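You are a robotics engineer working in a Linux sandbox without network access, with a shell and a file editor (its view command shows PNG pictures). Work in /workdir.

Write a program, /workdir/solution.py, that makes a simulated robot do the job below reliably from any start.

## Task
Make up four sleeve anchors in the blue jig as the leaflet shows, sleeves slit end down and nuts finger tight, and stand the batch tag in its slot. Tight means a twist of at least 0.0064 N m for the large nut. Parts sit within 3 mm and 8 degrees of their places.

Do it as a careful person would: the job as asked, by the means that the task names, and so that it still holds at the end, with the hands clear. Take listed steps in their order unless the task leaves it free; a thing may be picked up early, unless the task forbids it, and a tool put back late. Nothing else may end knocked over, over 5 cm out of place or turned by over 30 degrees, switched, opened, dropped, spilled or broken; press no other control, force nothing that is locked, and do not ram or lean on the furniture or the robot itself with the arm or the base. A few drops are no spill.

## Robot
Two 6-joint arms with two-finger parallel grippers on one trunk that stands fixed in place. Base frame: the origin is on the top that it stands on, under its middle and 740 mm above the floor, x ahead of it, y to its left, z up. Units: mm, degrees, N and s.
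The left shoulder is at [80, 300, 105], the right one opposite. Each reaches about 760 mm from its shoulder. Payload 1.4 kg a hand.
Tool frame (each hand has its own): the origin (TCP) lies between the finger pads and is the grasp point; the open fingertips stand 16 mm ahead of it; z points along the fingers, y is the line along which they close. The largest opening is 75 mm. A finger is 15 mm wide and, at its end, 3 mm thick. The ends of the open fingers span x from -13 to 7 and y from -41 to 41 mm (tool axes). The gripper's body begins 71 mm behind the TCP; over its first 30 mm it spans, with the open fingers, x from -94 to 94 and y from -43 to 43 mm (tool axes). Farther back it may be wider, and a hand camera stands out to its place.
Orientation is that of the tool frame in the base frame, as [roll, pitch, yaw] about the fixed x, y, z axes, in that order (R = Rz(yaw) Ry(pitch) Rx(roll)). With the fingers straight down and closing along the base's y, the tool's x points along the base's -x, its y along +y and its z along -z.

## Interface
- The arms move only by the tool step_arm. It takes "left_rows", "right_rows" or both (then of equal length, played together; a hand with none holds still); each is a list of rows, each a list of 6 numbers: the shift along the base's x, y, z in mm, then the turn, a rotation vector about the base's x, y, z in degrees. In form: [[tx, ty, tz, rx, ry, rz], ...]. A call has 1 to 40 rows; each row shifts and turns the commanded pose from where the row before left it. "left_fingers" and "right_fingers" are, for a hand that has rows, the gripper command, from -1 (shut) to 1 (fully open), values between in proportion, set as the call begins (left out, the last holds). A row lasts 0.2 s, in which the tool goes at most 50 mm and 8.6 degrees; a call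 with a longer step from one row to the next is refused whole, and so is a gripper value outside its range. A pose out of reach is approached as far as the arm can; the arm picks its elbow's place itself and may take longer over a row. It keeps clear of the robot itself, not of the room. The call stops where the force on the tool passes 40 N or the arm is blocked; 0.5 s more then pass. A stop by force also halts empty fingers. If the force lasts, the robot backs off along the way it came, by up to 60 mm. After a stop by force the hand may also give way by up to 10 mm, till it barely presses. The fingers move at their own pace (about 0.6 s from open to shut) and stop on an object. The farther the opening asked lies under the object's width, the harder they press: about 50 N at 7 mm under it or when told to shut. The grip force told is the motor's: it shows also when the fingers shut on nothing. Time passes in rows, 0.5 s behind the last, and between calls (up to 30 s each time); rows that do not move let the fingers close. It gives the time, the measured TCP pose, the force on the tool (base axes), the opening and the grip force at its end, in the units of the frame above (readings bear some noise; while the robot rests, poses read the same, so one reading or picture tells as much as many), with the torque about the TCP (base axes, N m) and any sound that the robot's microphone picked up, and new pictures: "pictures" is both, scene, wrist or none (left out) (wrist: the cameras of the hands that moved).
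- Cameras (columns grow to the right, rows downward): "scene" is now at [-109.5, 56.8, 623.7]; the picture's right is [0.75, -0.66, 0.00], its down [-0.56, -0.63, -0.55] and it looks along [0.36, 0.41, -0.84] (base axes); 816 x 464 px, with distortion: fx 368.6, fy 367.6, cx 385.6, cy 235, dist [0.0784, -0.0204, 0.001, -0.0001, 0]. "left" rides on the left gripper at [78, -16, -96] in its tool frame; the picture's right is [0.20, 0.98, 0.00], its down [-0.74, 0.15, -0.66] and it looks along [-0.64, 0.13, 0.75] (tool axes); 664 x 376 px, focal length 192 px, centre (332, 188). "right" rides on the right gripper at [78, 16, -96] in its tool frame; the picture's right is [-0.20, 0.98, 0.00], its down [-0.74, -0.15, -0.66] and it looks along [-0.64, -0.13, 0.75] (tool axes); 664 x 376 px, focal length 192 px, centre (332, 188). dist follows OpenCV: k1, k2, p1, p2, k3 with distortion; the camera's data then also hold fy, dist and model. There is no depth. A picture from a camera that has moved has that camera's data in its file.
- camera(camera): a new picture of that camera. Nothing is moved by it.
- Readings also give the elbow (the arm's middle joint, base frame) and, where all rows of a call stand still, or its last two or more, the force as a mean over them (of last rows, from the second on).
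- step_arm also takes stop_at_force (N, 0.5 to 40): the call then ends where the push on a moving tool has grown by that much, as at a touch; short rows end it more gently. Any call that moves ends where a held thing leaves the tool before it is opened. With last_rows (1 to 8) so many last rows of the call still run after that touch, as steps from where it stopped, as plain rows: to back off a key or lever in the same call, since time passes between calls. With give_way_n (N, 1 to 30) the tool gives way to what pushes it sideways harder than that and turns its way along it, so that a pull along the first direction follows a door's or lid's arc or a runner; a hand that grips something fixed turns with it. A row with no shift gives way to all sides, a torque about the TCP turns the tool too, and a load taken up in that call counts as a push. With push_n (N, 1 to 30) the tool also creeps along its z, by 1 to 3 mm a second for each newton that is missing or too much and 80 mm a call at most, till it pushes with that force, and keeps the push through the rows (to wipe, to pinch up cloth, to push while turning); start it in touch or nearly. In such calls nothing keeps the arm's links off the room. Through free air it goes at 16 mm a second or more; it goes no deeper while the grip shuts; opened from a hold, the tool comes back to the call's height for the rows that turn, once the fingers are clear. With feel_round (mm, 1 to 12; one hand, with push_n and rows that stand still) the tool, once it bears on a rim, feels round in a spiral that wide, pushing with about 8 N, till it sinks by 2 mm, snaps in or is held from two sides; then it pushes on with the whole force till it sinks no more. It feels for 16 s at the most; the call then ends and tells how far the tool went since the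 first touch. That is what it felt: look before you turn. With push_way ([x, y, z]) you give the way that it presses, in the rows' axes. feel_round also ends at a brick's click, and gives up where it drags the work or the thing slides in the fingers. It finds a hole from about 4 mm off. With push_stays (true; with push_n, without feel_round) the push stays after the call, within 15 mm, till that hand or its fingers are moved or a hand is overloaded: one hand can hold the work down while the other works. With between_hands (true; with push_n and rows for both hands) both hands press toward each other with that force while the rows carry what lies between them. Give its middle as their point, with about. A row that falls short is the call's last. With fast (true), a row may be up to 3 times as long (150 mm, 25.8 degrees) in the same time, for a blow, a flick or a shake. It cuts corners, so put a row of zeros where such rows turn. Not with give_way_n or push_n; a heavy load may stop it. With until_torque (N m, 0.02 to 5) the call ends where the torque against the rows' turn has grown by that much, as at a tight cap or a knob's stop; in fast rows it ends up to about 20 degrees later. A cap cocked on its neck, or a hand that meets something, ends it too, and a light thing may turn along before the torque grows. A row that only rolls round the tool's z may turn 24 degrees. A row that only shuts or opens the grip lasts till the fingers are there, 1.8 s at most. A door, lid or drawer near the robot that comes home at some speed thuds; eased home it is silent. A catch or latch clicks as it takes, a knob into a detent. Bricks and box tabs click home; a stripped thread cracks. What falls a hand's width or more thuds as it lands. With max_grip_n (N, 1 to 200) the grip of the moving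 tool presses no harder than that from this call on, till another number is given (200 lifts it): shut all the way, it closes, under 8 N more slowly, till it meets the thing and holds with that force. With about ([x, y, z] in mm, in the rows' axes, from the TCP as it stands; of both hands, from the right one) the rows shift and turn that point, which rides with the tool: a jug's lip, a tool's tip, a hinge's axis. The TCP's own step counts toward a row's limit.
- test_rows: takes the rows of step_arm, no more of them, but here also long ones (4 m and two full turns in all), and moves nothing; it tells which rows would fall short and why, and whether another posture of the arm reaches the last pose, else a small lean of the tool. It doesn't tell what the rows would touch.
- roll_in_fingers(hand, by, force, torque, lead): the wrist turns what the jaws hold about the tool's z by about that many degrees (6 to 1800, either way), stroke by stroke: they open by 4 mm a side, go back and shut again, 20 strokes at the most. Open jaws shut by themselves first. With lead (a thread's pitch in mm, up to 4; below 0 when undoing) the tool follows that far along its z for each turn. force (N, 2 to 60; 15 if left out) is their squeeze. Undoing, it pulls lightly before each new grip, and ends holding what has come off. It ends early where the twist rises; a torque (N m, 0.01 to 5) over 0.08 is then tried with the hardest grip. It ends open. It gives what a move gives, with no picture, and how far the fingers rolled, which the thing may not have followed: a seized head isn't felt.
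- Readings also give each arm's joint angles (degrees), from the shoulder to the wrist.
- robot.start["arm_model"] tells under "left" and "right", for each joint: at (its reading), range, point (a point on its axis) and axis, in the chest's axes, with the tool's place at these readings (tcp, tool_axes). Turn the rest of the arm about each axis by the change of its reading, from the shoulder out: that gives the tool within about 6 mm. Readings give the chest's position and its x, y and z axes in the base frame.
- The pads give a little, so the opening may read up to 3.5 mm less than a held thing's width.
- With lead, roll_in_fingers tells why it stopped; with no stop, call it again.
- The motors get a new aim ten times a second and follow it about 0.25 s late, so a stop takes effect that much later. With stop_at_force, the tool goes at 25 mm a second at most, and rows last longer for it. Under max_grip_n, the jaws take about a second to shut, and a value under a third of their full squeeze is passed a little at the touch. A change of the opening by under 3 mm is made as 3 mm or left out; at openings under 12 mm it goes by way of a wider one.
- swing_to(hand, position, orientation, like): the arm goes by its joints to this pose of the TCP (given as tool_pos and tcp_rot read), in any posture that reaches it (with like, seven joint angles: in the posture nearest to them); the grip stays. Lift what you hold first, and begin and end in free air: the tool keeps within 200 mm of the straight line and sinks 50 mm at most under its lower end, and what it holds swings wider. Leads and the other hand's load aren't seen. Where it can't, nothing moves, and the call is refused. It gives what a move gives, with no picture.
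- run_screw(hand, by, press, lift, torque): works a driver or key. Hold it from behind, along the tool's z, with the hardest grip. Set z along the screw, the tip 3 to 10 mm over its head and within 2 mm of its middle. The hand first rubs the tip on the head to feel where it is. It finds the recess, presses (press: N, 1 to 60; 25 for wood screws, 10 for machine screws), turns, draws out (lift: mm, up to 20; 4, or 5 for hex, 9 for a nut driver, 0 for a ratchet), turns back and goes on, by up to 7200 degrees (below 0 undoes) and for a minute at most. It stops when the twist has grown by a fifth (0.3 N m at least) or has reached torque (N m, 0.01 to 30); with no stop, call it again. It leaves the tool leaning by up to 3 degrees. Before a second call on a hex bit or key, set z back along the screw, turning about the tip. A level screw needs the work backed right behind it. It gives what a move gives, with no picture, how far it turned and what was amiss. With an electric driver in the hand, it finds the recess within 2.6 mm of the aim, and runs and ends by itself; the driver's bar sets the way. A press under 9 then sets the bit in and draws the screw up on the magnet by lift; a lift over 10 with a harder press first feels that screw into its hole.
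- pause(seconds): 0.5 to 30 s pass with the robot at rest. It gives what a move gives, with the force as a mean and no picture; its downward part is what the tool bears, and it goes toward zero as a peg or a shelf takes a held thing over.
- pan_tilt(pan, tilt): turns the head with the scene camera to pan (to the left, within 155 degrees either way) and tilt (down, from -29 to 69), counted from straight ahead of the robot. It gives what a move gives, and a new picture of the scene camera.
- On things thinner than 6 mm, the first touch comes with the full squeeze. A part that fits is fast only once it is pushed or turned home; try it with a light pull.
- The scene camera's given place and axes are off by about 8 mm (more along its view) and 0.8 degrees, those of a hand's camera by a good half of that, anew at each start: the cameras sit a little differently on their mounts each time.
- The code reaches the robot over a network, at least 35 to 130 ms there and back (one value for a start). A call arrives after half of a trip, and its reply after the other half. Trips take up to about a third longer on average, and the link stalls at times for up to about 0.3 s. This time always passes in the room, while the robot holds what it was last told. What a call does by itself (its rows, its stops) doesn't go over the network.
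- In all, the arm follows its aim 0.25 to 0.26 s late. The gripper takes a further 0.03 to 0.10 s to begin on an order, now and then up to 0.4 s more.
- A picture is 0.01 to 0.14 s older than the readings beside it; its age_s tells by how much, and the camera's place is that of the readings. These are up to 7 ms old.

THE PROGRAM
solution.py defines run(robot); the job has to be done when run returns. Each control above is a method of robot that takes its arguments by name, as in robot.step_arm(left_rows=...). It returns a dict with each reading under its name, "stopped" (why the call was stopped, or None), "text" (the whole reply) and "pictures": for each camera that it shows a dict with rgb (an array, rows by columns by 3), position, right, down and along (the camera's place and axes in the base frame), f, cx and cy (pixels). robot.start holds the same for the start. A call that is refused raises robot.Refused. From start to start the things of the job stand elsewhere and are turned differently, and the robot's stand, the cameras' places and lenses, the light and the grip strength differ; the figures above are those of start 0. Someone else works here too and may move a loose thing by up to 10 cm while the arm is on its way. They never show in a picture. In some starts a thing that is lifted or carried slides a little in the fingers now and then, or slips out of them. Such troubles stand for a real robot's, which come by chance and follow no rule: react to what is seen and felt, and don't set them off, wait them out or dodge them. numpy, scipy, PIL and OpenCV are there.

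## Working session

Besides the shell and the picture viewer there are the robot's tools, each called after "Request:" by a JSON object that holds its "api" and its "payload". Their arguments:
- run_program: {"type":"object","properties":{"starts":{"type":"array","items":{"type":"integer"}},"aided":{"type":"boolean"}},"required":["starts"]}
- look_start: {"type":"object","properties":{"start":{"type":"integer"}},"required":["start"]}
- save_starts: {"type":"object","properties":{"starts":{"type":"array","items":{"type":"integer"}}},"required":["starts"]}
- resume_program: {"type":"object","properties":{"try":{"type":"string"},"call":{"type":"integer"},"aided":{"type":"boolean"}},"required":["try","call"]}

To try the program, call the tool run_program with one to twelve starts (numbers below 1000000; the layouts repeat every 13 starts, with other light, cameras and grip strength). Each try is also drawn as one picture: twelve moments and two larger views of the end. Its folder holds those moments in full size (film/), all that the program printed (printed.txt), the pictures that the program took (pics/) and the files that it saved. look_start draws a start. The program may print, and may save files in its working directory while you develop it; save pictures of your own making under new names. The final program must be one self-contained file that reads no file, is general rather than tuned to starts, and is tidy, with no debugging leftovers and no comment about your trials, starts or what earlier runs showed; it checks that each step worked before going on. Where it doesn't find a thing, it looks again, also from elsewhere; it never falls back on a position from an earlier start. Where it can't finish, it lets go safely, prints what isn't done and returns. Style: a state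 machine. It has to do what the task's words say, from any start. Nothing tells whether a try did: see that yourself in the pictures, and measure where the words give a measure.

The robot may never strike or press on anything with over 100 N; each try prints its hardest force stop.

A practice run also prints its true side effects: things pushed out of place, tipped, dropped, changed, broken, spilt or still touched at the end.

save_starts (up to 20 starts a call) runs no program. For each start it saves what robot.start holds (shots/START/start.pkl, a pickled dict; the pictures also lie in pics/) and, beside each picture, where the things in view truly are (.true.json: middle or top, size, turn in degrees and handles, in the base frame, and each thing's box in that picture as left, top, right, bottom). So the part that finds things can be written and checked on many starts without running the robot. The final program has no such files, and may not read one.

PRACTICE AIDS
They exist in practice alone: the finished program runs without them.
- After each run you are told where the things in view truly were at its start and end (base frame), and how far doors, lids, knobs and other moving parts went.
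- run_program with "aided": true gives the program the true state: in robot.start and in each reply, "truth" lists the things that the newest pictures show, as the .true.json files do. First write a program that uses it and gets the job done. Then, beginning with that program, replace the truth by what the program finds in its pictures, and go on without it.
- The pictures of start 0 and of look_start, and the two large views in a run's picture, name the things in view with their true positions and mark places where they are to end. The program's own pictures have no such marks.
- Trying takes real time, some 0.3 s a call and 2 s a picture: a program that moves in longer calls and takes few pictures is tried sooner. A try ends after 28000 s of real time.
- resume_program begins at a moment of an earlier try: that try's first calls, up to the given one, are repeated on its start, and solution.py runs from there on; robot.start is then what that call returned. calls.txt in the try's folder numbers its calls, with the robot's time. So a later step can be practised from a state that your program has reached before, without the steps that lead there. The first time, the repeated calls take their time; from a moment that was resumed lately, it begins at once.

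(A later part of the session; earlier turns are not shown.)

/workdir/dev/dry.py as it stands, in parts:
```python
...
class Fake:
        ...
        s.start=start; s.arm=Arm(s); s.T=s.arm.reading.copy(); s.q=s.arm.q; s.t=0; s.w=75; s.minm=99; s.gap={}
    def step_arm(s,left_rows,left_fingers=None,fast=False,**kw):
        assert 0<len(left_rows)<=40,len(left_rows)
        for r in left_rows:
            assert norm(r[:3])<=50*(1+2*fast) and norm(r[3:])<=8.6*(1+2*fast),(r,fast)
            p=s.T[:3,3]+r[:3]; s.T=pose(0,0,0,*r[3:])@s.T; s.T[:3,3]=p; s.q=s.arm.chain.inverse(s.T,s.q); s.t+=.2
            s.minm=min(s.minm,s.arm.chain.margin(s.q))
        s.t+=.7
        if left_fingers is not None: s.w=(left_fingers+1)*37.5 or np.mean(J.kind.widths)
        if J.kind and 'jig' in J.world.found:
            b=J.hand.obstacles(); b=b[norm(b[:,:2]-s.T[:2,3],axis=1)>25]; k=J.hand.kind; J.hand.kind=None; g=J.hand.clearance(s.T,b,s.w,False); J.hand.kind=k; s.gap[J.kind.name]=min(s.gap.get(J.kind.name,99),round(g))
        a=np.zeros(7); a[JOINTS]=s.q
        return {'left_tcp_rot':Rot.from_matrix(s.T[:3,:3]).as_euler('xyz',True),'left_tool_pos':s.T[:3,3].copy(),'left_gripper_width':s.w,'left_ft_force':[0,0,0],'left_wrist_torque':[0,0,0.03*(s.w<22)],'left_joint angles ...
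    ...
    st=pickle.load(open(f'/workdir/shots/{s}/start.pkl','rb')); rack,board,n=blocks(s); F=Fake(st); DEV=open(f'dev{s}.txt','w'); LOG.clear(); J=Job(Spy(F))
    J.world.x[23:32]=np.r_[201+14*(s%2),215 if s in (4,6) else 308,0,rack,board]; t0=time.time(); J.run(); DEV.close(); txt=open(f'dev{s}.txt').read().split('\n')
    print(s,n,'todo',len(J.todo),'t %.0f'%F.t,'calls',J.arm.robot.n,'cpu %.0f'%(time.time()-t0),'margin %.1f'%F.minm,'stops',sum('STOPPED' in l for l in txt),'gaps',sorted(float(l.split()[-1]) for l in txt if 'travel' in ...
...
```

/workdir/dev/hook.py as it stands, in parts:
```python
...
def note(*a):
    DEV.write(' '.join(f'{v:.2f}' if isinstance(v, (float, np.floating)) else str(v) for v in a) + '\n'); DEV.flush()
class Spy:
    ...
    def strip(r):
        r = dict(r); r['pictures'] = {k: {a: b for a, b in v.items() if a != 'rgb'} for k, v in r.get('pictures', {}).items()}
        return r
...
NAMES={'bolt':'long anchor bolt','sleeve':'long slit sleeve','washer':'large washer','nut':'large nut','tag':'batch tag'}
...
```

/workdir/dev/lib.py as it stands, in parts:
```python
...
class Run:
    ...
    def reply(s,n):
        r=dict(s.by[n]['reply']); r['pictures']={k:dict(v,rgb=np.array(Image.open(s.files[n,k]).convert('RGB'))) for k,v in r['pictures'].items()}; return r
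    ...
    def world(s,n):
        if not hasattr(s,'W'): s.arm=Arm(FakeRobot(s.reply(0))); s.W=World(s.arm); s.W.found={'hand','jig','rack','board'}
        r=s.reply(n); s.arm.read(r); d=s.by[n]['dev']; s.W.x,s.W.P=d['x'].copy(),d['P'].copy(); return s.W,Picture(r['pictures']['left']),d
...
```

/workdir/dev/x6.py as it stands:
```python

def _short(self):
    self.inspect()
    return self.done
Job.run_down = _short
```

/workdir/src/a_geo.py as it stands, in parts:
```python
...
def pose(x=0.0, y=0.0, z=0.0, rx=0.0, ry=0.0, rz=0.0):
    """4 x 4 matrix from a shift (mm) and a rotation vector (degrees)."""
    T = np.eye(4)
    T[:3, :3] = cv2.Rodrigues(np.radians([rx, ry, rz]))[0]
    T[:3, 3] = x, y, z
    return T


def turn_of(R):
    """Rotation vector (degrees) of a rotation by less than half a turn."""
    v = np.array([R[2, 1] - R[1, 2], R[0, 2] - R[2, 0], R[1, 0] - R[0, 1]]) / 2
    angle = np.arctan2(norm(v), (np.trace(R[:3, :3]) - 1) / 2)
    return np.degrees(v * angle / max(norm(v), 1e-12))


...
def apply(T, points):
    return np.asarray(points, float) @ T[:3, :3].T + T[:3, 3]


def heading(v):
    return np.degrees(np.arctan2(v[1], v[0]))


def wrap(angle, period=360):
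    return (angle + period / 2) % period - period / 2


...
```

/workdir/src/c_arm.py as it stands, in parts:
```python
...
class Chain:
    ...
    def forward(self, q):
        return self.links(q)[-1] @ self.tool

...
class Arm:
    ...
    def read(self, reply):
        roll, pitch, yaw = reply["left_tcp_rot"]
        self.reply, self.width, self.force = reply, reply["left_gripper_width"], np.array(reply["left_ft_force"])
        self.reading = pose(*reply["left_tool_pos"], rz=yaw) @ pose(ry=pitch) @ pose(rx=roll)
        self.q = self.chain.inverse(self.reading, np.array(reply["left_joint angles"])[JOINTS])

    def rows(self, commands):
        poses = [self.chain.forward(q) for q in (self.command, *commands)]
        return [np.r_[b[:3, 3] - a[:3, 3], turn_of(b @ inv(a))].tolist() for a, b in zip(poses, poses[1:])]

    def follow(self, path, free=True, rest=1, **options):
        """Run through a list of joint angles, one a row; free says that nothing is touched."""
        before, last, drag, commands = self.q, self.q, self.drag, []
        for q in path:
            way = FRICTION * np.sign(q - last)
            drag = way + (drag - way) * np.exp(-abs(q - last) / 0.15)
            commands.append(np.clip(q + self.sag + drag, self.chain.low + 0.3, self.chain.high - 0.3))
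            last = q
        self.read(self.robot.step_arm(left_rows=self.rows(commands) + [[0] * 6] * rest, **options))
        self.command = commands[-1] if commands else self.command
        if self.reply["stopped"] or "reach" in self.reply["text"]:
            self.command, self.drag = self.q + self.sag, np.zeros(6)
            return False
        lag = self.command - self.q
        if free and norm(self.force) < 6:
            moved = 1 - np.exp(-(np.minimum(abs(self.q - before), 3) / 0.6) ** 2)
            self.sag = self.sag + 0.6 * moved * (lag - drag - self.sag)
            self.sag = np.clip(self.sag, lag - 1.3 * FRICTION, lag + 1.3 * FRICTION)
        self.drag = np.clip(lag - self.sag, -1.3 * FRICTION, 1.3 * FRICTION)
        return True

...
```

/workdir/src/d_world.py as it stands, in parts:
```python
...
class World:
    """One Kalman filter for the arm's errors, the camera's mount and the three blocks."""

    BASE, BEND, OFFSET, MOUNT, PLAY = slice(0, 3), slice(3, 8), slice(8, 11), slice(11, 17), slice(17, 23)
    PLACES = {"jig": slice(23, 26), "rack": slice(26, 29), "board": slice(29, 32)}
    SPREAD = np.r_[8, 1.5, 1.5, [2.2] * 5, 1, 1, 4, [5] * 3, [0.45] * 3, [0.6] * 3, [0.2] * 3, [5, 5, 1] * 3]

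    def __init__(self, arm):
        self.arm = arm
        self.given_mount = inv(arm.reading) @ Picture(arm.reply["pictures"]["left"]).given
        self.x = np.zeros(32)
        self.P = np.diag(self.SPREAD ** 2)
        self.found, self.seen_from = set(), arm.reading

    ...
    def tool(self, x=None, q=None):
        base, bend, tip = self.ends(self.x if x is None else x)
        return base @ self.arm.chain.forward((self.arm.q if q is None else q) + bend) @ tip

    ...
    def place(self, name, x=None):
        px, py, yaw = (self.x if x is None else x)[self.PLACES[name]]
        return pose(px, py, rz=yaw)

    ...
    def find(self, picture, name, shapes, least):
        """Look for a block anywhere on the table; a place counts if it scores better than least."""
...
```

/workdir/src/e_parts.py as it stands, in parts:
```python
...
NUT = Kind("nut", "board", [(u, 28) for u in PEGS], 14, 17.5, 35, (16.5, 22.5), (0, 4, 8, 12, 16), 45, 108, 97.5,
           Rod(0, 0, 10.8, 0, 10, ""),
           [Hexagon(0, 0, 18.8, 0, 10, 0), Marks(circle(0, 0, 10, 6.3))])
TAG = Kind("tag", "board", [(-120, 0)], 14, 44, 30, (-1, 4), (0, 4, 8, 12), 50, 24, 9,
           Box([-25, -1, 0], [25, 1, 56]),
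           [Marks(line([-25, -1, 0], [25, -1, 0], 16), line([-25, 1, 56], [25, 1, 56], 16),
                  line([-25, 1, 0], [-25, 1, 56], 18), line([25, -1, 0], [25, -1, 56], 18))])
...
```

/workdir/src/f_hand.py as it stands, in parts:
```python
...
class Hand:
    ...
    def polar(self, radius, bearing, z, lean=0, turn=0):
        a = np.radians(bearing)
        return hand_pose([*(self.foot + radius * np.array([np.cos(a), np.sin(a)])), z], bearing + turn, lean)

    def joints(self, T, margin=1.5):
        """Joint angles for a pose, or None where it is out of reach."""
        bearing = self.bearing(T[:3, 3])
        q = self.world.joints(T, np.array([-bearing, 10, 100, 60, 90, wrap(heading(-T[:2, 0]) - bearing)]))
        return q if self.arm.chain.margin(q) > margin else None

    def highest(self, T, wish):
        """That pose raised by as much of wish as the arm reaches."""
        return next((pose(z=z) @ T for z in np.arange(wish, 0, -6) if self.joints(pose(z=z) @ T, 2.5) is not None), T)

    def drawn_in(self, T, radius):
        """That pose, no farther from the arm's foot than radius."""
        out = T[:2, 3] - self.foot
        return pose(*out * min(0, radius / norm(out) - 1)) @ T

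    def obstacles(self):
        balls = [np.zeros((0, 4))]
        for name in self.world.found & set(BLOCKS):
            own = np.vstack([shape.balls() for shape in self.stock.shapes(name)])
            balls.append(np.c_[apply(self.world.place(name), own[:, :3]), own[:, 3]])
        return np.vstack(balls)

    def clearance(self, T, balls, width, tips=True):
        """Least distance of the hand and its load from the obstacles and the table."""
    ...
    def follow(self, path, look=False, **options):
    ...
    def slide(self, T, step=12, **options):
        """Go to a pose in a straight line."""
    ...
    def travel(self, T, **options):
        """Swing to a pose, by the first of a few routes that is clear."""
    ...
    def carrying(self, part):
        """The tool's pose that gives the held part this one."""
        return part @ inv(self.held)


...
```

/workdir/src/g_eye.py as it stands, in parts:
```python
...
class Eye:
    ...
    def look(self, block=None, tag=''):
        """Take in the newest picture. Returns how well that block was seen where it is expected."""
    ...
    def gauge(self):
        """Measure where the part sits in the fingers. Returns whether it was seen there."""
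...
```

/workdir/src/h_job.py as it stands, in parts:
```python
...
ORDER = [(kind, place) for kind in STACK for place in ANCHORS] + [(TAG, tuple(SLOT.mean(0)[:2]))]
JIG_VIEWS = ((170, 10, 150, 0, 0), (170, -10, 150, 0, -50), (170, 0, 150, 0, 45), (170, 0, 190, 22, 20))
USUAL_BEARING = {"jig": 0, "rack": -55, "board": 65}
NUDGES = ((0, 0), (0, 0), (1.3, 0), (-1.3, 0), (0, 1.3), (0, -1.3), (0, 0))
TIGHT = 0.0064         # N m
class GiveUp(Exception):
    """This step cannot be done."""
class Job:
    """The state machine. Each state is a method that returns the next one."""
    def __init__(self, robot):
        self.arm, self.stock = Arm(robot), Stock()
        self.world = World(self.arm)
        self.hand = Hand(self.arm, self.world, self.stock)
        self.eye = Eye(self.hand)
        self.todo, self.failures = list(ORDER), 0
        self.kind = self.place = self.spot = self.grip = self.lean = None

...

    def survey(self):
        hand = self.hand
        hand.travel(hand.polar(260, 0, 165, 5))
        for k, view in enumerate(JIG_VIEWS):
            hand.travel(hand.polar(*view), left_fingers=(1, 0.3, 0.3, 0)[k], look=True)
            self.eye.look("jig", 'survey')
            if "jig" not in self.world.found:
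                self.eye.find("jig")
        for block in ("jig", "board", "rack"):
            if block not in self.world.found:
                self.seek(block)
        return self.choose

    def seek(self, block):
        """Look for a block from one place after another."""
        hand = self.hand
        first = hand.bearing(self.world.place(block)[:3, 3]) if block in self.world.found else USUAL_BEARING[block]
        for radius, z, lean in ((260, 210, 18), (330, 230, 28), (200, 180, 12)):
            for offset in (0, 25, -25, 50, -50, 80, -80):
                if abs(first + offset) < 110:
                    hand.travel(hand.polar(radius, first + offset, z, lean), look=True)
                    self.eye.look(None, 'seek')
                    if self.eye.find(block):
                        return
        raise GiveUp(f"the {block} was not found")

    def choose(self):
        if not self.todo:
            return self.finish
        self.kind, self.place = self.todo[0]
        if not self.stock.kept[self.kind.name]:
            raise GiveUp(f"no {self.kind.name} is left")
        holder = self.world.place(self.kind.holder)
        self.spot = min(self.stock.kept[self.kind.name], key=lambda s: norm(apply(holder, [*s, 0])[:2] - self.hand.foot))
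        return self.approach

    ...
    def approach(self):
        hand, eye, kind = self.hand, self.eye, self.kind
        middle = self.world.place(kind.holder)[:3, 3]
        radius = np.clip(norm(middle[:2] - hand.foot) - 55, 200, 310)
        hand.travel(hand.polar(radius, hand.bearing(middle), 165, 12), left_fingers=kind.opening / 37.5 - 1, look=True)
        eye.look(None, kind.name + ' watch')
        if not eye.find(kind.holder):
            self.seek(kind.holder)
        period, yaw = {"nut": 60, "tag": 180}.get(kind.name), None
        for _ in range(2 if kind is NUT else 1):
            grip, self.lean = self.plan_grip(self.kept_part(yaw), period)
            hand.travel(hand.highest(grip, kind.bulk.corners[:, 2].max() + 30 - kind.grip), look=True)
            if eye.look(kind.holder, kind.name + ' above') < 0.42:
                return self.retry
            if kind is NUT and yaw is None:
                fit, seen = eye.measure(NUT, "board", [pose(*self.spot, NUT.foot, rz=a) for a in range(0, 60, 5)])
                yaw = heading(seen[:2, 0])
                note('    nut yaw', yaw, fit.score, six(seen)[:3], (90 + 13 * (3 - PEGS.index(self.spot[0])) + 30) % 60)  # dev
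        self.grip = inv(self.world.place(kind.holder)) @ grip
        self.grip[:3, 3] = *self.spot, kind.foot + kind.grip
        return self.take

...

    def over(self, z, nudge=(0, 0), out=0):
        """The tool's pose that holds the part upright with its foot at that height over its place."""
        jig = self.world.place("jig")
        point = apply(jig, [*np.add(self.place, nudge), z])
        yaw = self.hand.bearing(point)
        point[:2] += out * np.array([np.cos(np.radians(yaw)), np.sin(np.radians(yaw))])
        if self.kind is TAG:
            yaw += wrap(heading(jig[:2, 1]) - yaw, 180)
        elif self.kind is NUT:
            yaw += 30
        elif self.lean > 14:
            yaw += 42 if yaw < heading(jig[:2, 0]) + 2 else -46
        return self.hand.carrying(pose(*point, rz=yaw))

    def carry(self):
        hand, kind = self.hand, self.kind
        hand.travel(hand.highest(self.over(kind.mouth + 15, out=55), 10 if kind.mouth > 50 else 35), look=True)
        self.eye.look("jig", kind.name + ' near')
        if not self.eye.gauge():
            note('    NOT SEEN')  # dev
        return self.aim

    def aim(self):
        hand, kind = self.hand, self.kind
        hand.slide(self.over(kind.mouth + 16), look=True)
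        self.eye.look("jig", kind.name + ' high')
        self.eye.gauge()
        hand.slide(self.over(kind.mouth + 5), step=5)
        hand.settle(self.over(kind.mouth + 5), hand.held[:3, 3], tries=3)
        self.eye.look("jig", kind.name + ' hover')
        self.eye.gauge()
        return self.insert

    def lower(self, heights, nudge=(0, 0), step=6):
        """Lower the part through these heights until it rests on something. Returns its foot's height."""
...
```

```bash
cd /workdir; python3 - <<'P'
s=open('src/d_world.py').read()
s=s.replace("[0.2] * 3, [5, 5, 1] * 3]","[0.2] * 3, 5, 5, 1, [40, 40, 12] * 2]")
open('src/d_world.py','w').write(s)

s=open('src/c_arm.py').read()
s=s.replace('''    def rows(self, commands):
        poses = [self.chain.forward(q) for q in (self.command, *commands)]
        return [np.r_[b[:3, 3] - a[:3, 3], turn_of(b @ inv(a))].tolist() for a, b in zip(poses, poses[1:])]
''','''    def rows(self, poses):
        poses = [self.chain.forward(self.command), *poses]
        return [np.r_[b[:3, 3] - a[:3, 3], turn_of(b @ inv(a))].tolist() for a, b in zip(poses, poses[1:])]

    def permits(self, way, poses):
        """Whether the robot would take these poses, coming by way of another."""
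        short = self.robot.test_rows(left_rows=self.rows([way, *poses])).get("left hand would fall short", "")
        return short.split("(")[0].strip() in ("", "row 1")
''')
s=s.replace("left_rows=self.rows(commands) +","left_rows=self.rows(map(self.chain.forward, commands)) +")
open('src/c_arm.py','w').write(s)

s=open('src/f_hand.py').read()
s=s.replace('''    def joints(self, T, margin=1.5):''','''    def overlook(self, radius, bearing, turn=0):
        """A high pose from which the table is seen at that distance from the arm's foot."""
        return self.polar(radius, bearing, 150 + 0.5 * (radius - 170), 0.18 * (radius - 170), turn)

    def radius(self, point):
        return norm(point[:2] - self.foot)

    def joints(self, T, margin=1.5):''')
s=s.replace('''    def obstacles(self):''','''    def allows(self, poses, room):
        """Whether the arm can take these poses with that much room between the hand and its own body."""
        joints = [self.joints(T, 3) for T in poses]
        if any(q is None for q in joints):
            return False
        tried = [self.drawn_in(T, self.radius(T[:3, 3]) - room) for T in poses if self.radius(T[:3, 3]) < 250]
        tried += [self.drawn_in(T, self.radius(T[:3, 3]) - room / 3) for T in map(self.arm.chain.forward, joints)]
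        return self.arm.permits(self.polar(280, self.bearing(poses[0][:3, 3]), 150, 10), tried)

    def obstacles(self):''')
open('src/f_hand.py','w').write(s)

s=open('src/h_job.py').read()
s=s.replace('''JIG_VIEWS = ((170, 10, 150, 0, 0), (170, -10, 150, 0, -50), (170, 0, 150, 0, 45), (170, 0, 190, 22, 20))
USUAL_BEARING = {"jig": 0, "rack": -55, "board": 65}
''','''FIRST_LOOK = {"jig": (170, 0), "rack": (260, -55), "board": (260, 65)}        # distance and bearing
JIG_VIEWS = ((-10, 150, 0, -50), (0, 150, 0, 45), (0, 190, 22, 20), (10, 150, 0, 0))
''')
old=s[s.index("    def survey("):s.index("    def choose(")]
new='''    def survey(self):
        hand = self.hand
        hand.travel(hand.overlook(260, 0))
        self.seek("jig")
        for (bearing, *view), fingers in zip(JIG_VIEWS, (0.3, 0.3, 0, 0)):
            middle = self.world.place("jig")[:3, 3]
            hand.travel(hand.polar(np.clip(hand.radius(middle) + 15, 170, 200), hand.bearing(middle) + bearing, *view),
                        left_fingers=fingers, look=True)
            self.eye.look("jig", 'survey')
        self.seek("board")
        self.seek("rack")
        return self.choose

    def seek(self, block):
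        """Look for a block from one place after another."""
        hand, (radius, bearing) = self.hand, FIRST_LOOK[block]
        if block in self.world.found:
            bearing = hand.bearing(self.world.place(block)[:3, 3])
        for offset in (0, -30, 30, -60, 60, -90, 90):
            for distance in (radius, 190, 320) if abs(bearing + offset) < 110 else ():
                hand.travel(hand.overlook(distance, bearing + offset), look=True)
                self.eye.look(None, 'seek')
                if self.eye.find(block):
                    return
        raise GiveUp(f"the {block} was not found")

'''
s=s.replace(old,new)
s=s.replace('''                if all(hand.joints(pose(z=z) @ grip, 3) is not None for z in (0, kind.lift - kind.foot)) \\
                        and hand.clearance(grip, balls, kind.opening, tips=False) > 6:
''','''                if hand.clearance(grip, balls, kind.opening, tips=False) > 6 \\
                        and hand.allows([pose(z=kind.lift - kind.foot) @ grip, grip], 10 + 3 * self.failures):
''')
old=s[s.index("    def over("):s.index("    def aim(")]
new='''    def over(self, z, nudge=(0, 0), out=0):
        """The tool's pose that holds the part upright with its foot at that height over its place."""
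        point = apply(self.world.place("jig"), [*np.add(self.place, nudge), z])
        point[:2] += out * (point[:2] - self.hand.foot) / self.hand.radius(point)
        return self.hand.carrying(pose(*point, rz=heading(self.world.place("jig")[:2, 0]) + self.turn))

    def plan_turn(self):
        """Choose from which side the hand comes to the jig."""
        hand, kind, jig = self.hand, self.kind, self.world.place("jig")
        ahead = wrap(hand.bearing(apply(jig, [*self.place, 0])) - heading(jig[:2, 0]))
        if kind is TAG:
            turns = sorted((90, -90), key=lambda turn: abs(turn - ahead))
        elif kind is NUT:
            turns = ahead + np.array([30, 50, 70])
        else:
            sides = (42, -46, 30, 56, -60, 75, -75) if ahead < 2 else (-46, 42, -60, 56, 30, -75, 75)
            turns = ahead + np.array((0,) * int(self.lean < 14) + sides)
        for room in (10, 5, 0):
            for self.turn in turns:
                if hand.allows([self.over(kind.mouth + 16), self.over(kind.seat - 5)], room):
                    note('    turn', self.turn - ahead, 'room', room, 'r', hand.radius(apply(jig, [*self.place, 0])))  # dev
                    return
        raise GiveUp(f"the place of the {kind.name} is out of reach")

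    def carry(self):
        hand, kind = self.hand, self.kind
        self.plan_turn()
        hand.travel(hand.highest(self.over(kind.mouth + 15, out=55), 10 if kind.mouth > 50 else 35), look=True)
        self.eye.look("jig", kind.name + ' near')
        if not self.eye.gauge():
            note('    NOT SEEN')  # dev
        return self.aim

'''
s=s.replace(old,new)
s=s.replace("self.grip = self.lean = None","self.grip = self.lean = self.turn = None")
s=s.replace("key=lambda s: norm(apply(holder, [*s, 0])[:2] - self.hand.foot))","key=lambda spot: self.hand.radius(apply(holder, [*spot, 0])))")
s=s.replace("np.clip(norm(middle[:2] - hand.foot) - 55, 200, 310)","np.clip(hand.radius(middle) - 55, 200, 310)")
open('src/h_job.py','w').write(s)

s=open('dev/dry.py').read()
s=s.replace("    def step_arm(","    def test_rows(s,left_rows): assert norm(np.array(left_rows)[:,3:],axis=1).sum()<720; return {'text':'','pictures':{}}\n    def step_arm(")
s=s.replace("np.r_[201+14*(s%2),215 if s in (4,6) else 308,0,rack,board]","np.r_[{4:(165,160),6:(226,212),8:(210,211)}.get(s,(201+14*(s%2),308)),0,rack,board]")
open('dev/dry.py','w').write(s)
P
cat >> dev/x6.py <<'E'

def _lost(self):
    hand=self.hand; hand.kind=None; p=self.world.tool()[:3,3]
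    hand.follow([], rest=10, look=True, left_fingers=0); self.eye.look(None,'lost')
    hand.slide(hand.highest(self.world.tool(), max(0,150-p[2])))
    for dr,db in ((-40,0),(-40,20),(-40,-20),(-110,0)):
        hand.travel(hand.overlook(np.clip(hand.radius(p)+dr,170,340),hand.bearing(p)+db),look=True); self.eye.look(None,'lost')
    note([(t['centre'],t['yaw'],t['tilt']) for t in self.arm.reply.get('truth',[]) if t['name']==NAMES[self.kind.name]])
    last=[pl for k,pl in self.todo if k is self.kind][-1]
    self.todo=[(k,pl) for k,pl in self.todo if pl!=last]
    return self.choose
Job.lost=_lost
E
./mk.sh x6; python3 dev/dry.py 2>&1 | cut -c1-220
```

```text
0 8 todo 0 t 766 calls 461 cpu 8 margin 2.9 stops 0 gaps [14.23, 14.43, 14.43, 14.44] {'bolt': 7, 'sleeve': 3, 'washer': 13, 'nut': 14, 'tag': -1} legs [65, 0, 0]
     20/0 20/0 20/0 20/0 20/0 20/0 20/0 20/0 8/0 8/0 8/0 8/0 0/13 0/28 0/22 0/5 0/-30 0/7 0/-23 0/19 0/4
1 8 todo 0 t 768 calls 461 cpu 9 margin 2.6 stops 0 gaps [14.43, 14.44, 14.45, 14.62] {'bolt': 7, 'sleeve': 3, 'washer': 14, 'nut': 15, 'tag': -1} legs [65, 0, 0]
     20/0 20/0 20/0 20/0 20/0 20/0 20/0 20/0 8/0 8/0 8/0 8/0 0/25 0/23 0/-27 0/1 0/-20 0/-26 0/-15 0/-4 0/17
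2 8 todo 0 t 788 calls 461 cpu 10 margin 3.2 stops 0 gaps [14.42, 14.42, 14.53, 14.53] {'bolt': 7, 'sleeve': 3, 'washer': 13, 'nut': 16, 'tag': -1} legs [65, 0, 0]
     20/0 20/0 20/0 20/0 20/20 20/20 20/20 20/0 8/0 8/0 8/0 8/0 0/20 0/22 0/27 0/-4 0/-26 0/-1 0/-81 4/-65 0/12
3 8 todo 0 t 749 calls 461 cpu 9 margin 2.8 stops 0 gaps [14.46, 14.5, 14.66, 14.98] {'bolt': 7, 'sleeve': 3, 'washer': 14, 'nut': 15, 'tag': -1} legs [65, 0, 0]
     20/0 20/0 20/20 20/0 20/0 20/0 20/0 20/0 8/0 8/0 8/0 8/0 0/9 0/17 0/18 0/-5 0/27 0/17 0/-26 0/4 0/-1
4 8 todo 0 t 777 calls 462 cpu 9 margin 3.1 stops 0 gaps [5.88, 14.62, 14.74, 14.89] {'bolt': 6, 'sleeve': 4, 'washer': 12, 'nut': 15, 'tag': -1} legs [64, 1, 0]
     20/0 20/0 20/0 24/0 20/0 20/0 20/0 24/0 8/0 8/0 8/0 8/0 0/15 0/6 0/28 0/1 0/-22 0/-6 0/-15 0/-21 0/1
5 8 todo 0 t 762 calls 461 cpu 9 margin 3.5 stops 0 gaps [14.51, 14.72, 14.76, 14.98] {'bolt': 7, 'sleeve': 3, 'washer': 12, 'nut': 16, 'tag': -1} legs [65, 0, 0]
     20/0 20/0 20/0 20/0 20/0 20/0 20/0 20/0 8/0 8/0 8/0 8/0 0/15 0/-0 0/26 0/-20 0/-25 0/19 0/-18 0/19 0/3
6 9 todo 0 t 768 calls 461 cpu 9 margin 3.5 stops 0 gaps [14.54, 14.71, 14.81, 14.97] {'bolt': 7, 'sleeve': 4, 'washer': 13, 'nut': 15, 'tag': -1} legs [65, 0, 0]
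     20/0 20/0 20/0 20/0 20/0 20/0 20/0 20/0 8/0 8/0 8/0 8/0 0/3 0/-12 0/17 0/-9 0/30 0/7 0/-20 0/25 0/-14
7 8 todo 0 t 761 calls 461 cpu 10 margin 3.3 stops 0 gaps [14.46, 14.71, 14.71, 14.97] {'bolt': 7, 'sleeve': 3, 'washer': 15, 'nut': 24, 'tag': -1} legs [65, 0, 0]
     20/0 20/0 20/0 20/0 20/0 20/0 20/0 20/0 8/0 8/0 8/0 8/0 0/-29 0/-17 0/-21 0/28 0/-14 0/-22 0/-8 0/16 0/22
8 8 todo 0 t 767 calls 461 cpu 9 margin 3.0 stops 0 gaps [14.42, 14.42, 14.45, 14.46] {'bolt': 8, 'sleeve': 4, 'washer': 9, 'nut': 14, 'tag': -1} legs [65, 0, 0]
     20/0 20/0 20/0 20/0 20/0 20/0 20/0 20/0 8/0 8/0 8/0 8/-20 0/-6 0/-3 0/6 0/0 0/-18 0/23 0/-28 0/-11 0/-40
9 8 todo 0 t 751 calls 461 cpu 9 margin 3.0 stops 0 gaps [14.42, 14.43, 14.48, 14.77] {'bolt': 7, 'sleeve': 3, 'washer': 17, 'nut': 24, 'tag': -1} legs [65, 0, 0]
     20/0 20/0 20/0 20/0 20/0 20/0 20/0 20/0 8/0 8/0 8/0 8/0 0/-12 0/15 0/-6 0/15 0/-1 0/13 0/-57 0/58 0/44
10 8 todo 0 t 774 calls 461 cpu 9 margin 2.5 stops 0 gaps [14.42, 14.43, 14.53, 14.78] {'bolt': 7, 'sleeve': 3, 'washer': 17, 'nut': 24, 'tag': -1} legs [65, 0, 0]
     20/0 20/0 20/20 20/0 20/0 20/0 20/20 20/0 8/0 8/0 8/0 8/0 0/-21 0/0 0/-15 0/-24 0/50 0/-59 8/-6 8/-2 0/33
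11 8 todo 0 t 766 calls 461 cpu 9 margin 2.6 stops 0 gaps [14.42, 14.43, 14.47, 14.51] {'bolt': 7, 'sleeve': 3, 'washer': 11, 'nut': 15, 'tag': -1} legs [65, 0, 0]
     20/0 20/0 20/0 20/0 20/0 20/0 20/0 20/0 8/0 8/0 8/0 8/0 0/-1 0/-14 0/7 0/4 0/-9 0/-2 0/15 0/30 0/-18
12 8 todo 0 t 757 calls 461 cpu 8 margin 2.9 stops 0 gaps [14.13, 14.42, 14.42, 14.47] {'bolt': 7, 'sleeve': 3, 'washer': 14, 'nut': 22, 'tag': -1} legs [65, 0, 0]
     20/0 20/0 20/0 20/0 20/0 20/0 20/0 20/0 8/0 8/-20 8/0 8/0 0/-15 0/17 0/-7 0/-30 0/-1 0/-2 0/4 0/3 0/38
```

Request:
{"api": "run_program", "payload": {"starts": [16,17,19,21,22,23,24,25], "aided": true}}

```text
start 16: the program ran to its end; ended at 798 s after 534 calls; force stops 0; side effects: none; picture: runs/021_start16/film.png
truly, at the start (base frame, mm): long anchor bolt middle [270.0, 123.0, 58.0], turned 84.0 degrees; long slit sleeve middle [264.0, 64.0, 46.0], turned 94.0 degrees; large washer middle [295.0, 560.0, 24.0], turned 87.0 degrees; long anchor bolt middle [215.0, 129.0, 58.0], turned 84.0 degrees; long slit sleeve middle [208.0, 69.0, 46.0], turned 59.0 degrees; large washer middle [239.0, 563.0, 24.0], turned 87.0 degrees; long anchor bolt middle [159.0, 135.0, 58.0], turned 84.0 degrees; long slit sleeve middle [153.0, 75.0, 46.0], turned 119.0 degrees; large washer middle [183.0, 566.0, 24.0], turned 87.0 degrees; long anchor bolt middle [103.0, 141.0, 58.0], turned 84.0 degrees; long slit sleeve middle [97.0, 81.0, 46.0], turned 84.0 degrees; large washer middle [127.0, 568.0, 24.0], turned 87.0 degrees; batch tag middle [70.0, 599.0, 42.0], turned 87.0 degrees; large nut middle [297.0, 616.0, 19.0], turned 87.0 degrees; large nut middle [241.0, 619.0, 19.0], turned 100.0 degrees; large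 nut middle [185.0, 622.0, 19.0], turned 113.0 degrees
truly, at the end (base frame, mm): long slit sleeve middle [215.0, 226.0, 57.0], turned 156.0 degrees; large washer middle [214.0, 226.0, 96.0], turned 15.0 degrees; long slit sleeve middle [215.0, 394.0, 57.0], turned 95.0 degrees; large washer middle [215.0, 394.0, 96.0], turned 59.0 degrees; long slit sleeve middle [215.0, 282.0, 57.0], turned -138.0 degrees; large washer middle [215.0, 283.0, 96.0], turned 19.0 degrees; long slit sleeve middle [215.0, 338.0, 57.0], turned 130.0 degrees; large washer middle [216.0, 337.0, 96.0], turned 33.0 degrees; large nut middle [215.0, 226.0, 112.0], turned -83.0 degrees; large nut middle [215.0, 394.0, 112.0], turned -31.0 degrees; large nut middle [215.0, 282.0, 112.0], turned -67.0 degrees; large nut middle [215.0, 338.0, 112.0], turned -47.0 degrees; red box middle [215.0, -280.0, 21.0], turned -176.0 degrees; counter tray right front ear middle [307.0, -474.0, 2.0], turned to 0.0 degrees (shut 90.0, open 0.0); counter tray right inner wall middle [215.0, -406.0, 2.0], turned to 0.0 degrees (shut 90.0, open 0.0); counter tray right wall top middle [215.0, -438.0, 2.0], turned to 0.0 degrees (shut 90.0, open 0.0)
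truly, parts that move: counter tray right front ear turns from 90 (shut) to 0 (open) degrees: 0 at the start, 0 to 0 on the way, 0 at the end; counter tray right inner wall turns from 90 (shut) to 0 (open) degrees: 0 at the start, 0 to 0 on the way, 0 at the end; counter tray right wall top turns from 90 (shut) to 0 (open) degrees: 0 at the start, 0 to 0 on the way, 0 at the end

start 17: the program ran to its end; ended at 798 s after 517 calls; force stops 0; side effects: batch tag is still touched; picture: runs/021_start17/film.png
truly, at the start (base frame, mm): long anchor bolt middle [317.0, -90.0, 58.0], turned 81.0 degrees; long slit sleeve middle [308.0, -149.0, 46.0], turned 91.0 degrees; large washer middle [293.0, 465.0, 24.0], turned 89.0 degrees; long anchor bolt middle [262.0, -81.0, 58.0], turned 81.0 degrees; long slit sleeve middle [252.0, -140.0, 46.0], turned 56.0 degrees; large washer middle [237.0, 467.0, 24.0], turned 89.0 degrees; long anchor bolt middle [207.0, -71.0, 58.0], turned 81.0 degrees; long slit sleeve middle [197.0, -131.0, 46.0], turned 116.0 degrees; large washer middle [181.0, 468.0, 24.0], turned 89.0 degrees; long anchor bolt middle [152.0, -62.0, 58.0], turned 81.0 degrees; long slit sleeve middle [142.0, -122.0, 46.0], turned 81.0 degrees; large washer middle [125.0, 469.0, 24.0], turned 89.0 degrees; batch tag middle [68.0, 499.0, 42.0], turned 89.0 degrees; large nut middle [294.0, 521.0, 19.0], turned 89.0 degrees; large nut middle [238.0, 523.0, 19.0], turned 102.0 degrees; large nut middle [182.0, 524.0, 19.0], turned 115.0 degrees
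truly, at the end (base frame, mm): long slit sleeve middle [165.0, 76.0, 57.0], turned 127.0 degrees; large washer middle [166.0, 75.0, 96.0], turned -18.0 degrees; long anchor bolt middle [165.0, 244.0, 58.0], turned 145.0 degrees; long slit sleeve middle [166.0, 244.0, 57.0], turned 121.0 degrees; large washer middle [166.0, 244.0, 96.0], turned 64.0 degrees; long slit sleeve middle [165.0, 132.0, 57.0], turned 169.0 degrees; large washer middle [165.0, 132.0, 96.0], turned -41.0 degrees; long slit sleeve middle [165.0, 188.0, 57.0], turned 164.0 degrees; large washer middle [165.0, 189.0, 96.0], turned -53.0 degrees; batch tag middle [367.0, 295.0, 171.0], turned 0.0 degrees; large nut middle [165.0, 76.0, 112.0], turned -127.0 degrees; large nut middle [165.0, 244.0, 112.0], turned -92.0 degrees; large nut middle [165.0, 132.0, 112.0], turned -121.0 degrees; large nut middle [165.0, 188.0, 112.0], turned -111.0 degrees; drilled bolt holder middle [230.0, -105.0, 17.0], turned 81.0 degrees; red box middle [165.0, -430.0, 21.0], turned -176.0 degrees
Stopping: the place of the tag is out of reach.
Not done: the tag at 151 mm along the jig.

start 19: the program ran to its end; ended at 831 s after 541 calls; force stops 0; side effects: none; picture: runs/021_start19/film.png
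truly, at the start (base frame, mm): long anchor bolt middle [287.0, -99.0, 58.0], turned 72.0 degrees; long slit sleeve middle [269.0, -157.0, 46.0], turned 82.0 degrees; long anchor bolt middle [234.0, -82.0, 58.0], turned 72.0 degrees; long slit sleeve middle [215.0, -139.0, 46.0], turned 47.0 degrees; long anchor bolt middle [180.0, -65.0, 58.0], turned 72.0 degrees; long slit sleeve middle [162.0, -122.0, 46.0], turned 107.0 degrees; large washer middle [140.0, 453.0, 24.0], turned 85.0 degrees; long anchor bolt middle [127.0, -48.0, 58.0], turned 72.0 degrees; long slit sleeve middle [109.0, -105.0, 46.0], turned 72.0 degrees; large washer middle [84.0, 458.0, 24.0], turned 85.0 degrees; batch tag middle [29.0, 491.0, 42.0], turned 85.0 degrees; large nut middle [201.0, 503.0, 19.0], turned 98.0 degrees; large nut middle [145.0, 508.0, 19.0], turned 111.0 degrees; large nut middle [89.0, 514.0, 19.0], turned 124.0 degrees; red box middle [215.0, -380.0, 21.0], turned -176.0 degrees; drilled bolt holder middle [198.0, -102.0, 17.0], turned 72.0 degrees
truly, at the end (base frame, mm): long anchor bolt middle [215.0, 126.0, 58.0], turned 127.0 degrees; long slit sleeve middle [215.0, 126.0, 57.0], turned 143.0 degrees; large washer middle [215.0, 126.0, 96.0], turned 1.0 degrees; long anchor bolt middle [215.0, 294.0, 58.0], turned 177.0 degrees; long slit sleeve middle [215.0, 294.0, 57.0], turned 157.0 degrees; large washer middle [216.0, 294.0, 96.0], turned 22.0 degrees; long anchor bolt middle [215.0, 182.0, 58.0], turned 148.0 degrees; long slit sleeve middle [215.0, 182.0, 57.0], turned -171.0 degrees; large washer middle [215.0, 182.0, 96.0], turned -34.0 degrees; long anchor bolt middle [215.0, 238.0, 58.0], turned 168.0 degrees; long slit sleeve middle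 [215.0, 238.0, 57.0], turned 176.0 degrees; large washer middle [214.0, 238.0, 96.0], turned -38.0 degrees; batch tag middle [205.0, 360.0, 36.0], turned 90.0 degrees; large nut middle [215.0, 126.0, 112.0], turned -108.0 degrees; large nut middle [215.0, 294.0, 112.0], turned -62.0 degrees; large nut middle [215.0, 182.0, 112.0], turned -97.0 degrees

start 21: the program ran to its end; ended at 842 s after 536 calls; force stops 0; side effects: none; picture: runs/021_start21/film.png
truly, at the start (base frame, mm): long anchor bolt middle [323.0, 21.0, 58.0], turned 123.0 degrees; long slit sleeve middle [356.0, -29.0, 46.0], turned 133.0 degrees; large washer middle [195.0, 462.0, 24.0], turned 58.0 degrees; long anchor bolt middle [276.0, -10.0, 58.0], turned 123.0 degrees; long slit sleeve middle [309.0, -60.0, 46.0], turned 98.0 degrees; large washer middle [147.0, 491.0, 24.0], turned 58.0 degrees; long anchor bolt middle [230.0, -41.0, 58.0], turned 123.0 degrees; long slit sleeve middle [263.0, -91.0, 46.0], turned 158.0 degrees; large washer middle [99.0, 521.0, 24.0], turned 58.0 degrees; long anchor bolt middle [183.0, -71.0, 58.0], turned 123.0 degrees; long slit sleeve middle [216.0, -122.0, 46.0], turned 123.0 degrees; large washer middle [52.0, 550.0, 24.0], turned 58.0 degrees; batch tag middle [17.0, 604.0, 42.0], turned 58.0 degrees; large nut middle [224.0, 509.0, 19.0], turned 58.0 degrees; large nut middle [177.0, 539.0, 19.0], turned 71.0 degrees; large nut middle [129.0, 568.0, 19.0], turned 84.0 degrees
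truly, at the end (base frame, mm): long slit sleeve middle [215.0, 294.0, 57.0], turned -138.0 degrees; large washer middle [215.0, 238.0, 96.0], turned -18.0 degrees; long slit sleeve middle [215.0, 238.0, 57.0], turned 174.0 degrees; large washer middle [216.0, 182.0, 96.0], turned -40.0 degrees; long slit sleeve middle [215.0, 182.0, 57.0], turned -141.0 degrees; large washer middle [216.0, 294.0, 96.0], turned -27.0 degrees; long slit sleeve middle [215.0, 126.0, 57.0], turned -166.0 degrees; large washer middle [215.0, 125.0, 96.0], turned -73.0 degrees; batch tag middle [206.0, 360.0, 36.0], turned 90.0 degrees; large nut middle [215.0, 238.0, 112.0], turned -84.0 degrees; large nut middle [215.0, 182.0, 112.0], turned -99.0 degrees; large nut middle [215.0, 294.0, 112.0], turned -62.0 degrees; large nut middle [215.0, 126.0, 112.0], turned -111.0 degrees; drilled bolt holder middle [269.0, -50.0, 17.0], turned 123.0 degrees; counter tray right inner wall middle [215.0, -506.0, 2.0], turned to 0.0 degrees (shut 90.0, open 0.0); counter tray right front ear middle [307.0, -574.0, 2.0], turned to 0.0 degrees (shut 90.0, open 0.0)
truly, parts that move: counter tray right inner wall turns from 90 (shut) to 0 (open) degrees: 0 at the start, 0 to 0 on the way, 0 at the end; counter tray right front ear turns from 90 (shut) to 0 (open) degrees: 0 at the start, 0 to 0 on the way, 0 at the end

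start 22: the program ran to its end; ended at 827 s after 526 calls; force stops 0; side effects: none; picture: runs/021_start22/film.png
truly, at the start (base frame, mm): long anchor bolt middle [315.0, 175.0, 58.0], turned 125.0 degrees; long slit sleeve middle [349.0, 126.0, 46.0], turned 135.0 degrees; large washer middle [315.0, 630.0, 24.0], turned 122.0 degrees; long anchor bolt middle [269.0, 143.0, 58.0], turned 125.0 degrees; long slit sleeve middle [303.0, 94.0, 46.0], turned 100.0 degrees; large washer middle [268.0, 601.0, 24.0], turned 122.0 degrees; long anchor bolt middle [222.0, 112.0, 58.0], turned 125.0 degrees; long slit sleeve middle [256.0, 62.0, 46.0], turned 160.0 degrees; large washer middle [220.0, 571.0, 24.0], turned 122.0 degrees; long anchor bolt middle [176.0, 80.0, 58.0], turned 125.0 degrees; long slit sleeve middle [210.0, 30.0, 46.0], turned 125.0 degrees; large washer middle [172.0, 542.0, 24.0], turned 122.0 degrees; batch tag middle [108.0, 535.0, 42.0], turned 122.0 degrees; large nut middle [286.0, 678.0, 19.0], turned 122.0 degrees; large nut middle [238.0, 648.0, 19.0], turned 135.0 degrees; large nut middle [190.0, 619.0, 19.0], turned 148.0 degrees
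truly, at the end (base frame, mm): long slit sleeve middle [215.0, 226.0, 57.0], turned -178.0 degrees; large washer middle [215.0, 225.0, 96.0], turned 41.0 degrees; long slit sleeve middle [215.0, 394.0, 57.0], turned 123.0 degrees; large washer middle [215.0, 394.0, 96.0], turned 99.0 degrees; long slit sleeve middle [215.0, 338.0, 57.0], turned 178.0 degrees; large washer middle [215.0, 282.0, 96.0], turned 28.0 degrees; long slit sleeve middle [215.0, 282.0, 57.0], turned -139.0 degrees; large washer middle [215.0, 338.0, 96.0], turned 68.0 degrees; large nut middle [215.0, 226.0, 112.0], turned -27.0 degrees; large nut middle [215.0, 394.0, 112.0], turned 31.0 degrees; large nut middle [215.0, 282.0, 112.0], turned -8.0 degrees; large nut middle [215.0, 338.0, 112.0], turned 12.0 degrees; red box middle [215.0, -280.0, 21.0], turned -176.0 degrees; counter tray right front ear middle [307.0, -474.0, 2.0], turned to 0.0 degrees (shut 90.0, open 0.0); counter tray right inner wall middle [215.0, -406.0, 2.0], turned to 0.0 degrees (shut 90.0, open 0.0); counter tray right wall top middle [215.0, -438.0, 2.0], turned to 0.0 degrees (shut 90.0, open 0.0)
truly, parts that move: counter tray right front ear turns from 90 (shut) to 0 (open) degrees: 0 at the start, 0 to 0 on the way, 0 at the end; counter tray right inner wall turns from 90 (shut) to 0 (open) degrees: 0 at the start, 0 to 0 on the way, 0 at the end; counter tray right wall top turns from 90 (shut) to 0 (open) degrees: 0 at the start, 0 to 0 on the way, 0 at the end

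start 23: the program ran to its end; ended at 852 s after 565 calls; force stops 0; side effects: none; picture: runs/021_start23/film.png
truly, at the start (base frame, mm): long anchor bolt middle [318.0, 127.0, 58.0], turned 87.0 degrees; long slit sleeve middle [315.0, 67.0, 46.0], turned 97.0 degrees; large washer middle [314.0, 673.0, 24.0], turned 116.0 degrees; long anchor bolt middle [262.0, 130.0, 58.0], turned 87.0 degrees; long slit sleeve middle [259.0, 70.0, 46.0], turned 62.0 degrees; large washer middle [263.0, 648.0, 24.0], turned 116.0 degrees; long anchor bolt middle [206.0, 133.0, 58.0], turned 87.0 degrees; long slit sleeve middle [203.0, 74.0, 46.0], turned 122.0 degrees; large washer middle [213.0, 624.0, 24.0], turned 116.0 degrees; long anchor bolt middle [150.0, 137.0, 58.0], turned 87.0 degrees; long slit sleeve middle [147.0, 77.0, 46.0], turned 87.0 degrees; large washer middle [163.0, 599.0, 24.0], turned 116.0 degrees; batch tag middle [98.0, 599.0, 42.0], turned 116.0 degrees; large nut middle [289.0, 723.0, 19.0], turned 116.0 degrees; large nut middle [239.0, 699.0, 19.0], turned 129.0 degrees; large nut middle [189.0, 674.0, 19.0], turned 142.0 degrees
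truly, at the end (base frame, mm): long anchor bolt middle [215.0, 226.0, 58.0], turned 131.0 degrees; long slit sleeve middle [215.0, 226.0, 57.0], turned 147.0 degrees; large washer middle [215.0, 226.0, 96.0], turned 34.0 degrees; long anchor bolt middle [215.0, 394.0, 58.0], turned 85.0 degrees; long slit sleeve middle [215.0, 394.0, 57.0], turned 75.0 degrees; large washer middle [215.0, 394.0, 96.0], turned 98.0 degrees; long slit sleeve middle [215.0, 282.0, 57.0], turned -148.0 degrees; large washer middle [215.0, 282.0, 96.0], turned 41.0 degrees; long anchor bolt middle [215.0, 338.0, 58.0], turned 133.0 degrees; long slit sleeve middle [215.0, 338.0, 57.0], turned 121.0 degrees; large washer middle [215.0, 338.0, 96.0], turned 58.0 degrees; large nut middle [215.0, 226.0, 112.0], turned -86.0 degrees; large nut middle [215.0, 394.0, 112.0], turned 90.0 degrees; large nut middle [215.0, 282.0, 112.0], turned -6.0 degrees; large nut middle [215.0, 338.0, 112.0], turned 13.0 degrees; red box middle [215.0, -280.0, 21.0], turned -176.0 degrees

start 24: the program ran to its end; ended at 886 s after 571 calls; force stops 0; side effects: none; picture: runs/021_start24/film.png
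truly, at the start (base frame, mm): long anchor bolt middle [246.0, 115.0, 58.0], turned 118.0 degrees; long slit sleeve middle [275.0, 62.0, 46.0], turned 128.0 degrees; large washer middle [264.0, 586.0, 24.0], turned 72.0 degrees; long anchor bolt middle [197.0, 88.0, 58.0], turned 118.0 degrees; long slit sleeve middle [226.0, 35.0, 46.0], turned 93.0 degrees; large washer middle [210.0, 604.0, 24.0], turned 72.0 degrees; long anchor bolt middle [148.0, 62.0, 58.0], turned 118.0 degrees; long slit sleeve middle [176.0, 9.0, 46.0], turned 153.0 degrees; large washer middle [157.0, 621.0, 24.0], turned 72.0 degrees; long anchor bolt middle [99.0, 35.0, 58.0], turned 118.0 degrees; long slit sleeve middle [127.0, -18.0, 46.0], turned 118.0 degrees; large washer middle [104.0, 638.0, 24.0], turned 72.0 degrees; batch tag middle [57.0, 682.0, 42.0], turned 72.0 degrees; large nut middle [281.0, 640.0, 19.0], turned 72.0 degrees; large nut middle [227.0, 657.0, 19.0], turned 85.0 degrees; large nut middle [174.0, 674.0, 19.0], turned 98.0 degrees
truly, at the end (base frame, mm): large washer middle [215.0, 226.0, 96.0], turned -2.0 degrees; long slit sleeve middle [215.0, 338.0, 57.0], turned 127.0 degrees; large washer middle [215.0, 281.0, 96.0], turned 2.0 degrees; long slit sleeve middle [215.0, 282.0, 57.0], turned -99.0 degrees; large washer middle [215.0, 338.0, 96.0], turned 13.0 degrees; long anchor bolt middle [215.0, 226.0, 58.0], turned -145.0 degrees; long slit sleeve middle [214.0, 226.0, 56.0], turned -148.0 degrees; batch tag middle [65.0, 678.0, 42.0], turned 72.0 degrees; large nut middle [215.0, 282.0, 112.0], turned -66.0 degrees; large nut middle [215.0, 338.0, 112.0], turned -45.0 degrees; large nut middle [118.0, 659.0, 19.0], turned 111.0 degrees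; red box middle [215.0, -280.0, 21.0], turned -176.0 degrees; counter tray right front ear middle [307.0, -474.0, 2.0], turned to 0.0 degrees (shut 90.0, open 0.0); counter tray right inner wall middle [215.0, -406.0, 2.0], turned to 0.0 degrees (shut 90.0, open 0.0); counter tray right wall top middle [215.0, -438.0, 2.0], turned to 0.0 degrees (shut 90.0, open 0.0); counter tray right outer wall middle [215.0, -470.0, 2.0], turned to 0.0 degrees (shut 90.0, open 0.0)
truly, parts that move: counter tray right front ear turns from 90 (shut) to 0 (open) degrees: 0 at the start, 0 to 0 on the way, 0 at the end; counter tray right inner wall turns from 90 (shut) to 0 (open) degrees: 0 at the start, 0 to 0 on the way, 0 at the end; counter tray right wall top turns from 90 (shut) to 0 (open) degrees: 0 at the start, 0 to 0 on the way, 0 at the end; counter tray right outer wall turns from 90 (shut) to 0 (open) degrees: 0 at the start, 0 to 0 on the way, 0 at the end
Stopping: the nut could not be fitted.
Not done: the nut at 84 mm along the jig.
Not done: the nut at -84 mm along the jig.
Not done: the tag at 151 mm along the jig.

start 25: the program ran to its end; ended at 879 s after 569 calls; force stops 0; side effects: none; picture: runs/021_start25/film.png
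truly, at the start (base frame, mm): long anchor bolt middle [349.0, 44.0, 58.0], turned 106.0 degrees; long slit sleeve middle [366.0, -14.0, 46.0], turned 116.0 degrees; large washer middle [325.0, 533.0, 24.0], turned 113.0 degrees; long anchor bolt middle [296.0, 28.0, 58.0], turned 106.0 degrees; long slit sleeve middle [312.0, -29.0, 46.0], turned 81.0 degrees; large washer middle [274.0, 511.0, 24.0], turned 113.0 degrees; long anchor bolt middle [242.0, 13.0, 58.0], turned 106.0 degrees; long slit sleeve middle [258.0, -45.0, 46.0], turned 141.0 degrees; large washer middle [222.0, 489.0, 24.0], turned 113.0 degrees; long anchor bolt middle [188.0, -2.0, 58.0], turned 106.0 degrees; long slit sleeve middle [204.0, -60.0, 46.0], turned 106.0 degrees; large washer middle [171.0, 467.0, 24.0], turned 113.0 degrees; batch tag middle [106.0, 470.0, 42.0], turned 113.0 degrees; large nut middle [303.0, 584.0, 19.0], turned 113.0 degrees; large nut middle [252.0, 562.0, 19.0], turned 126.0 degrees; large nut middle [200.0, 540.0, 19.0], turned 139.0 degrees
truly, at the end (base frame, mm): long slit sleeve middle [215.0, 126.0, 57.0], turned 156.0 degrees; large washer middle [215.0, 126.0, 96.0], turned 18.0 degrees; long anchor bolt middle [215.0, 294.0, 58.0], turned -166.0 degrees; long slit sleeve middle [215.0, 294.0, 57.0], turned 173.0 degrees; large washer middle [215.0, 294.0, 96.0], turned 66.0 degrees; long anchor bolt middle [215.0, 182.0, 58.0], turned 173.0 degrees; long slit sleeve middle [215.0, 182.0, 57.0], turned -154.0 degrees; large washer middle [215.0, 182.0, 96.0], turned 19.0 degrees; long anchor bolt middle [215.0, 238.0, 58.0], turned -167.0 degrees; long slit sleeve middle [215.0, 238.0, 57.0], turned -166.0 degrees; large washer middle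 [216.0, 239.0, 96.0], turned 46.0 degrees; batch tag middle [204.0, 360.0, 36.0], turned 90.0 degrees; large nut middle [215.0, 126.0, 112.0], turned -47.0 degrees; large nut middle [215.0, 294.0, 112.0], turned -2.0 degrees; large nut middle [215.0, 182.0, 112.0], turned -36.0 degrees; large nut middle [218.0, 266.0, 39.0], turned 34.0 degrees
```

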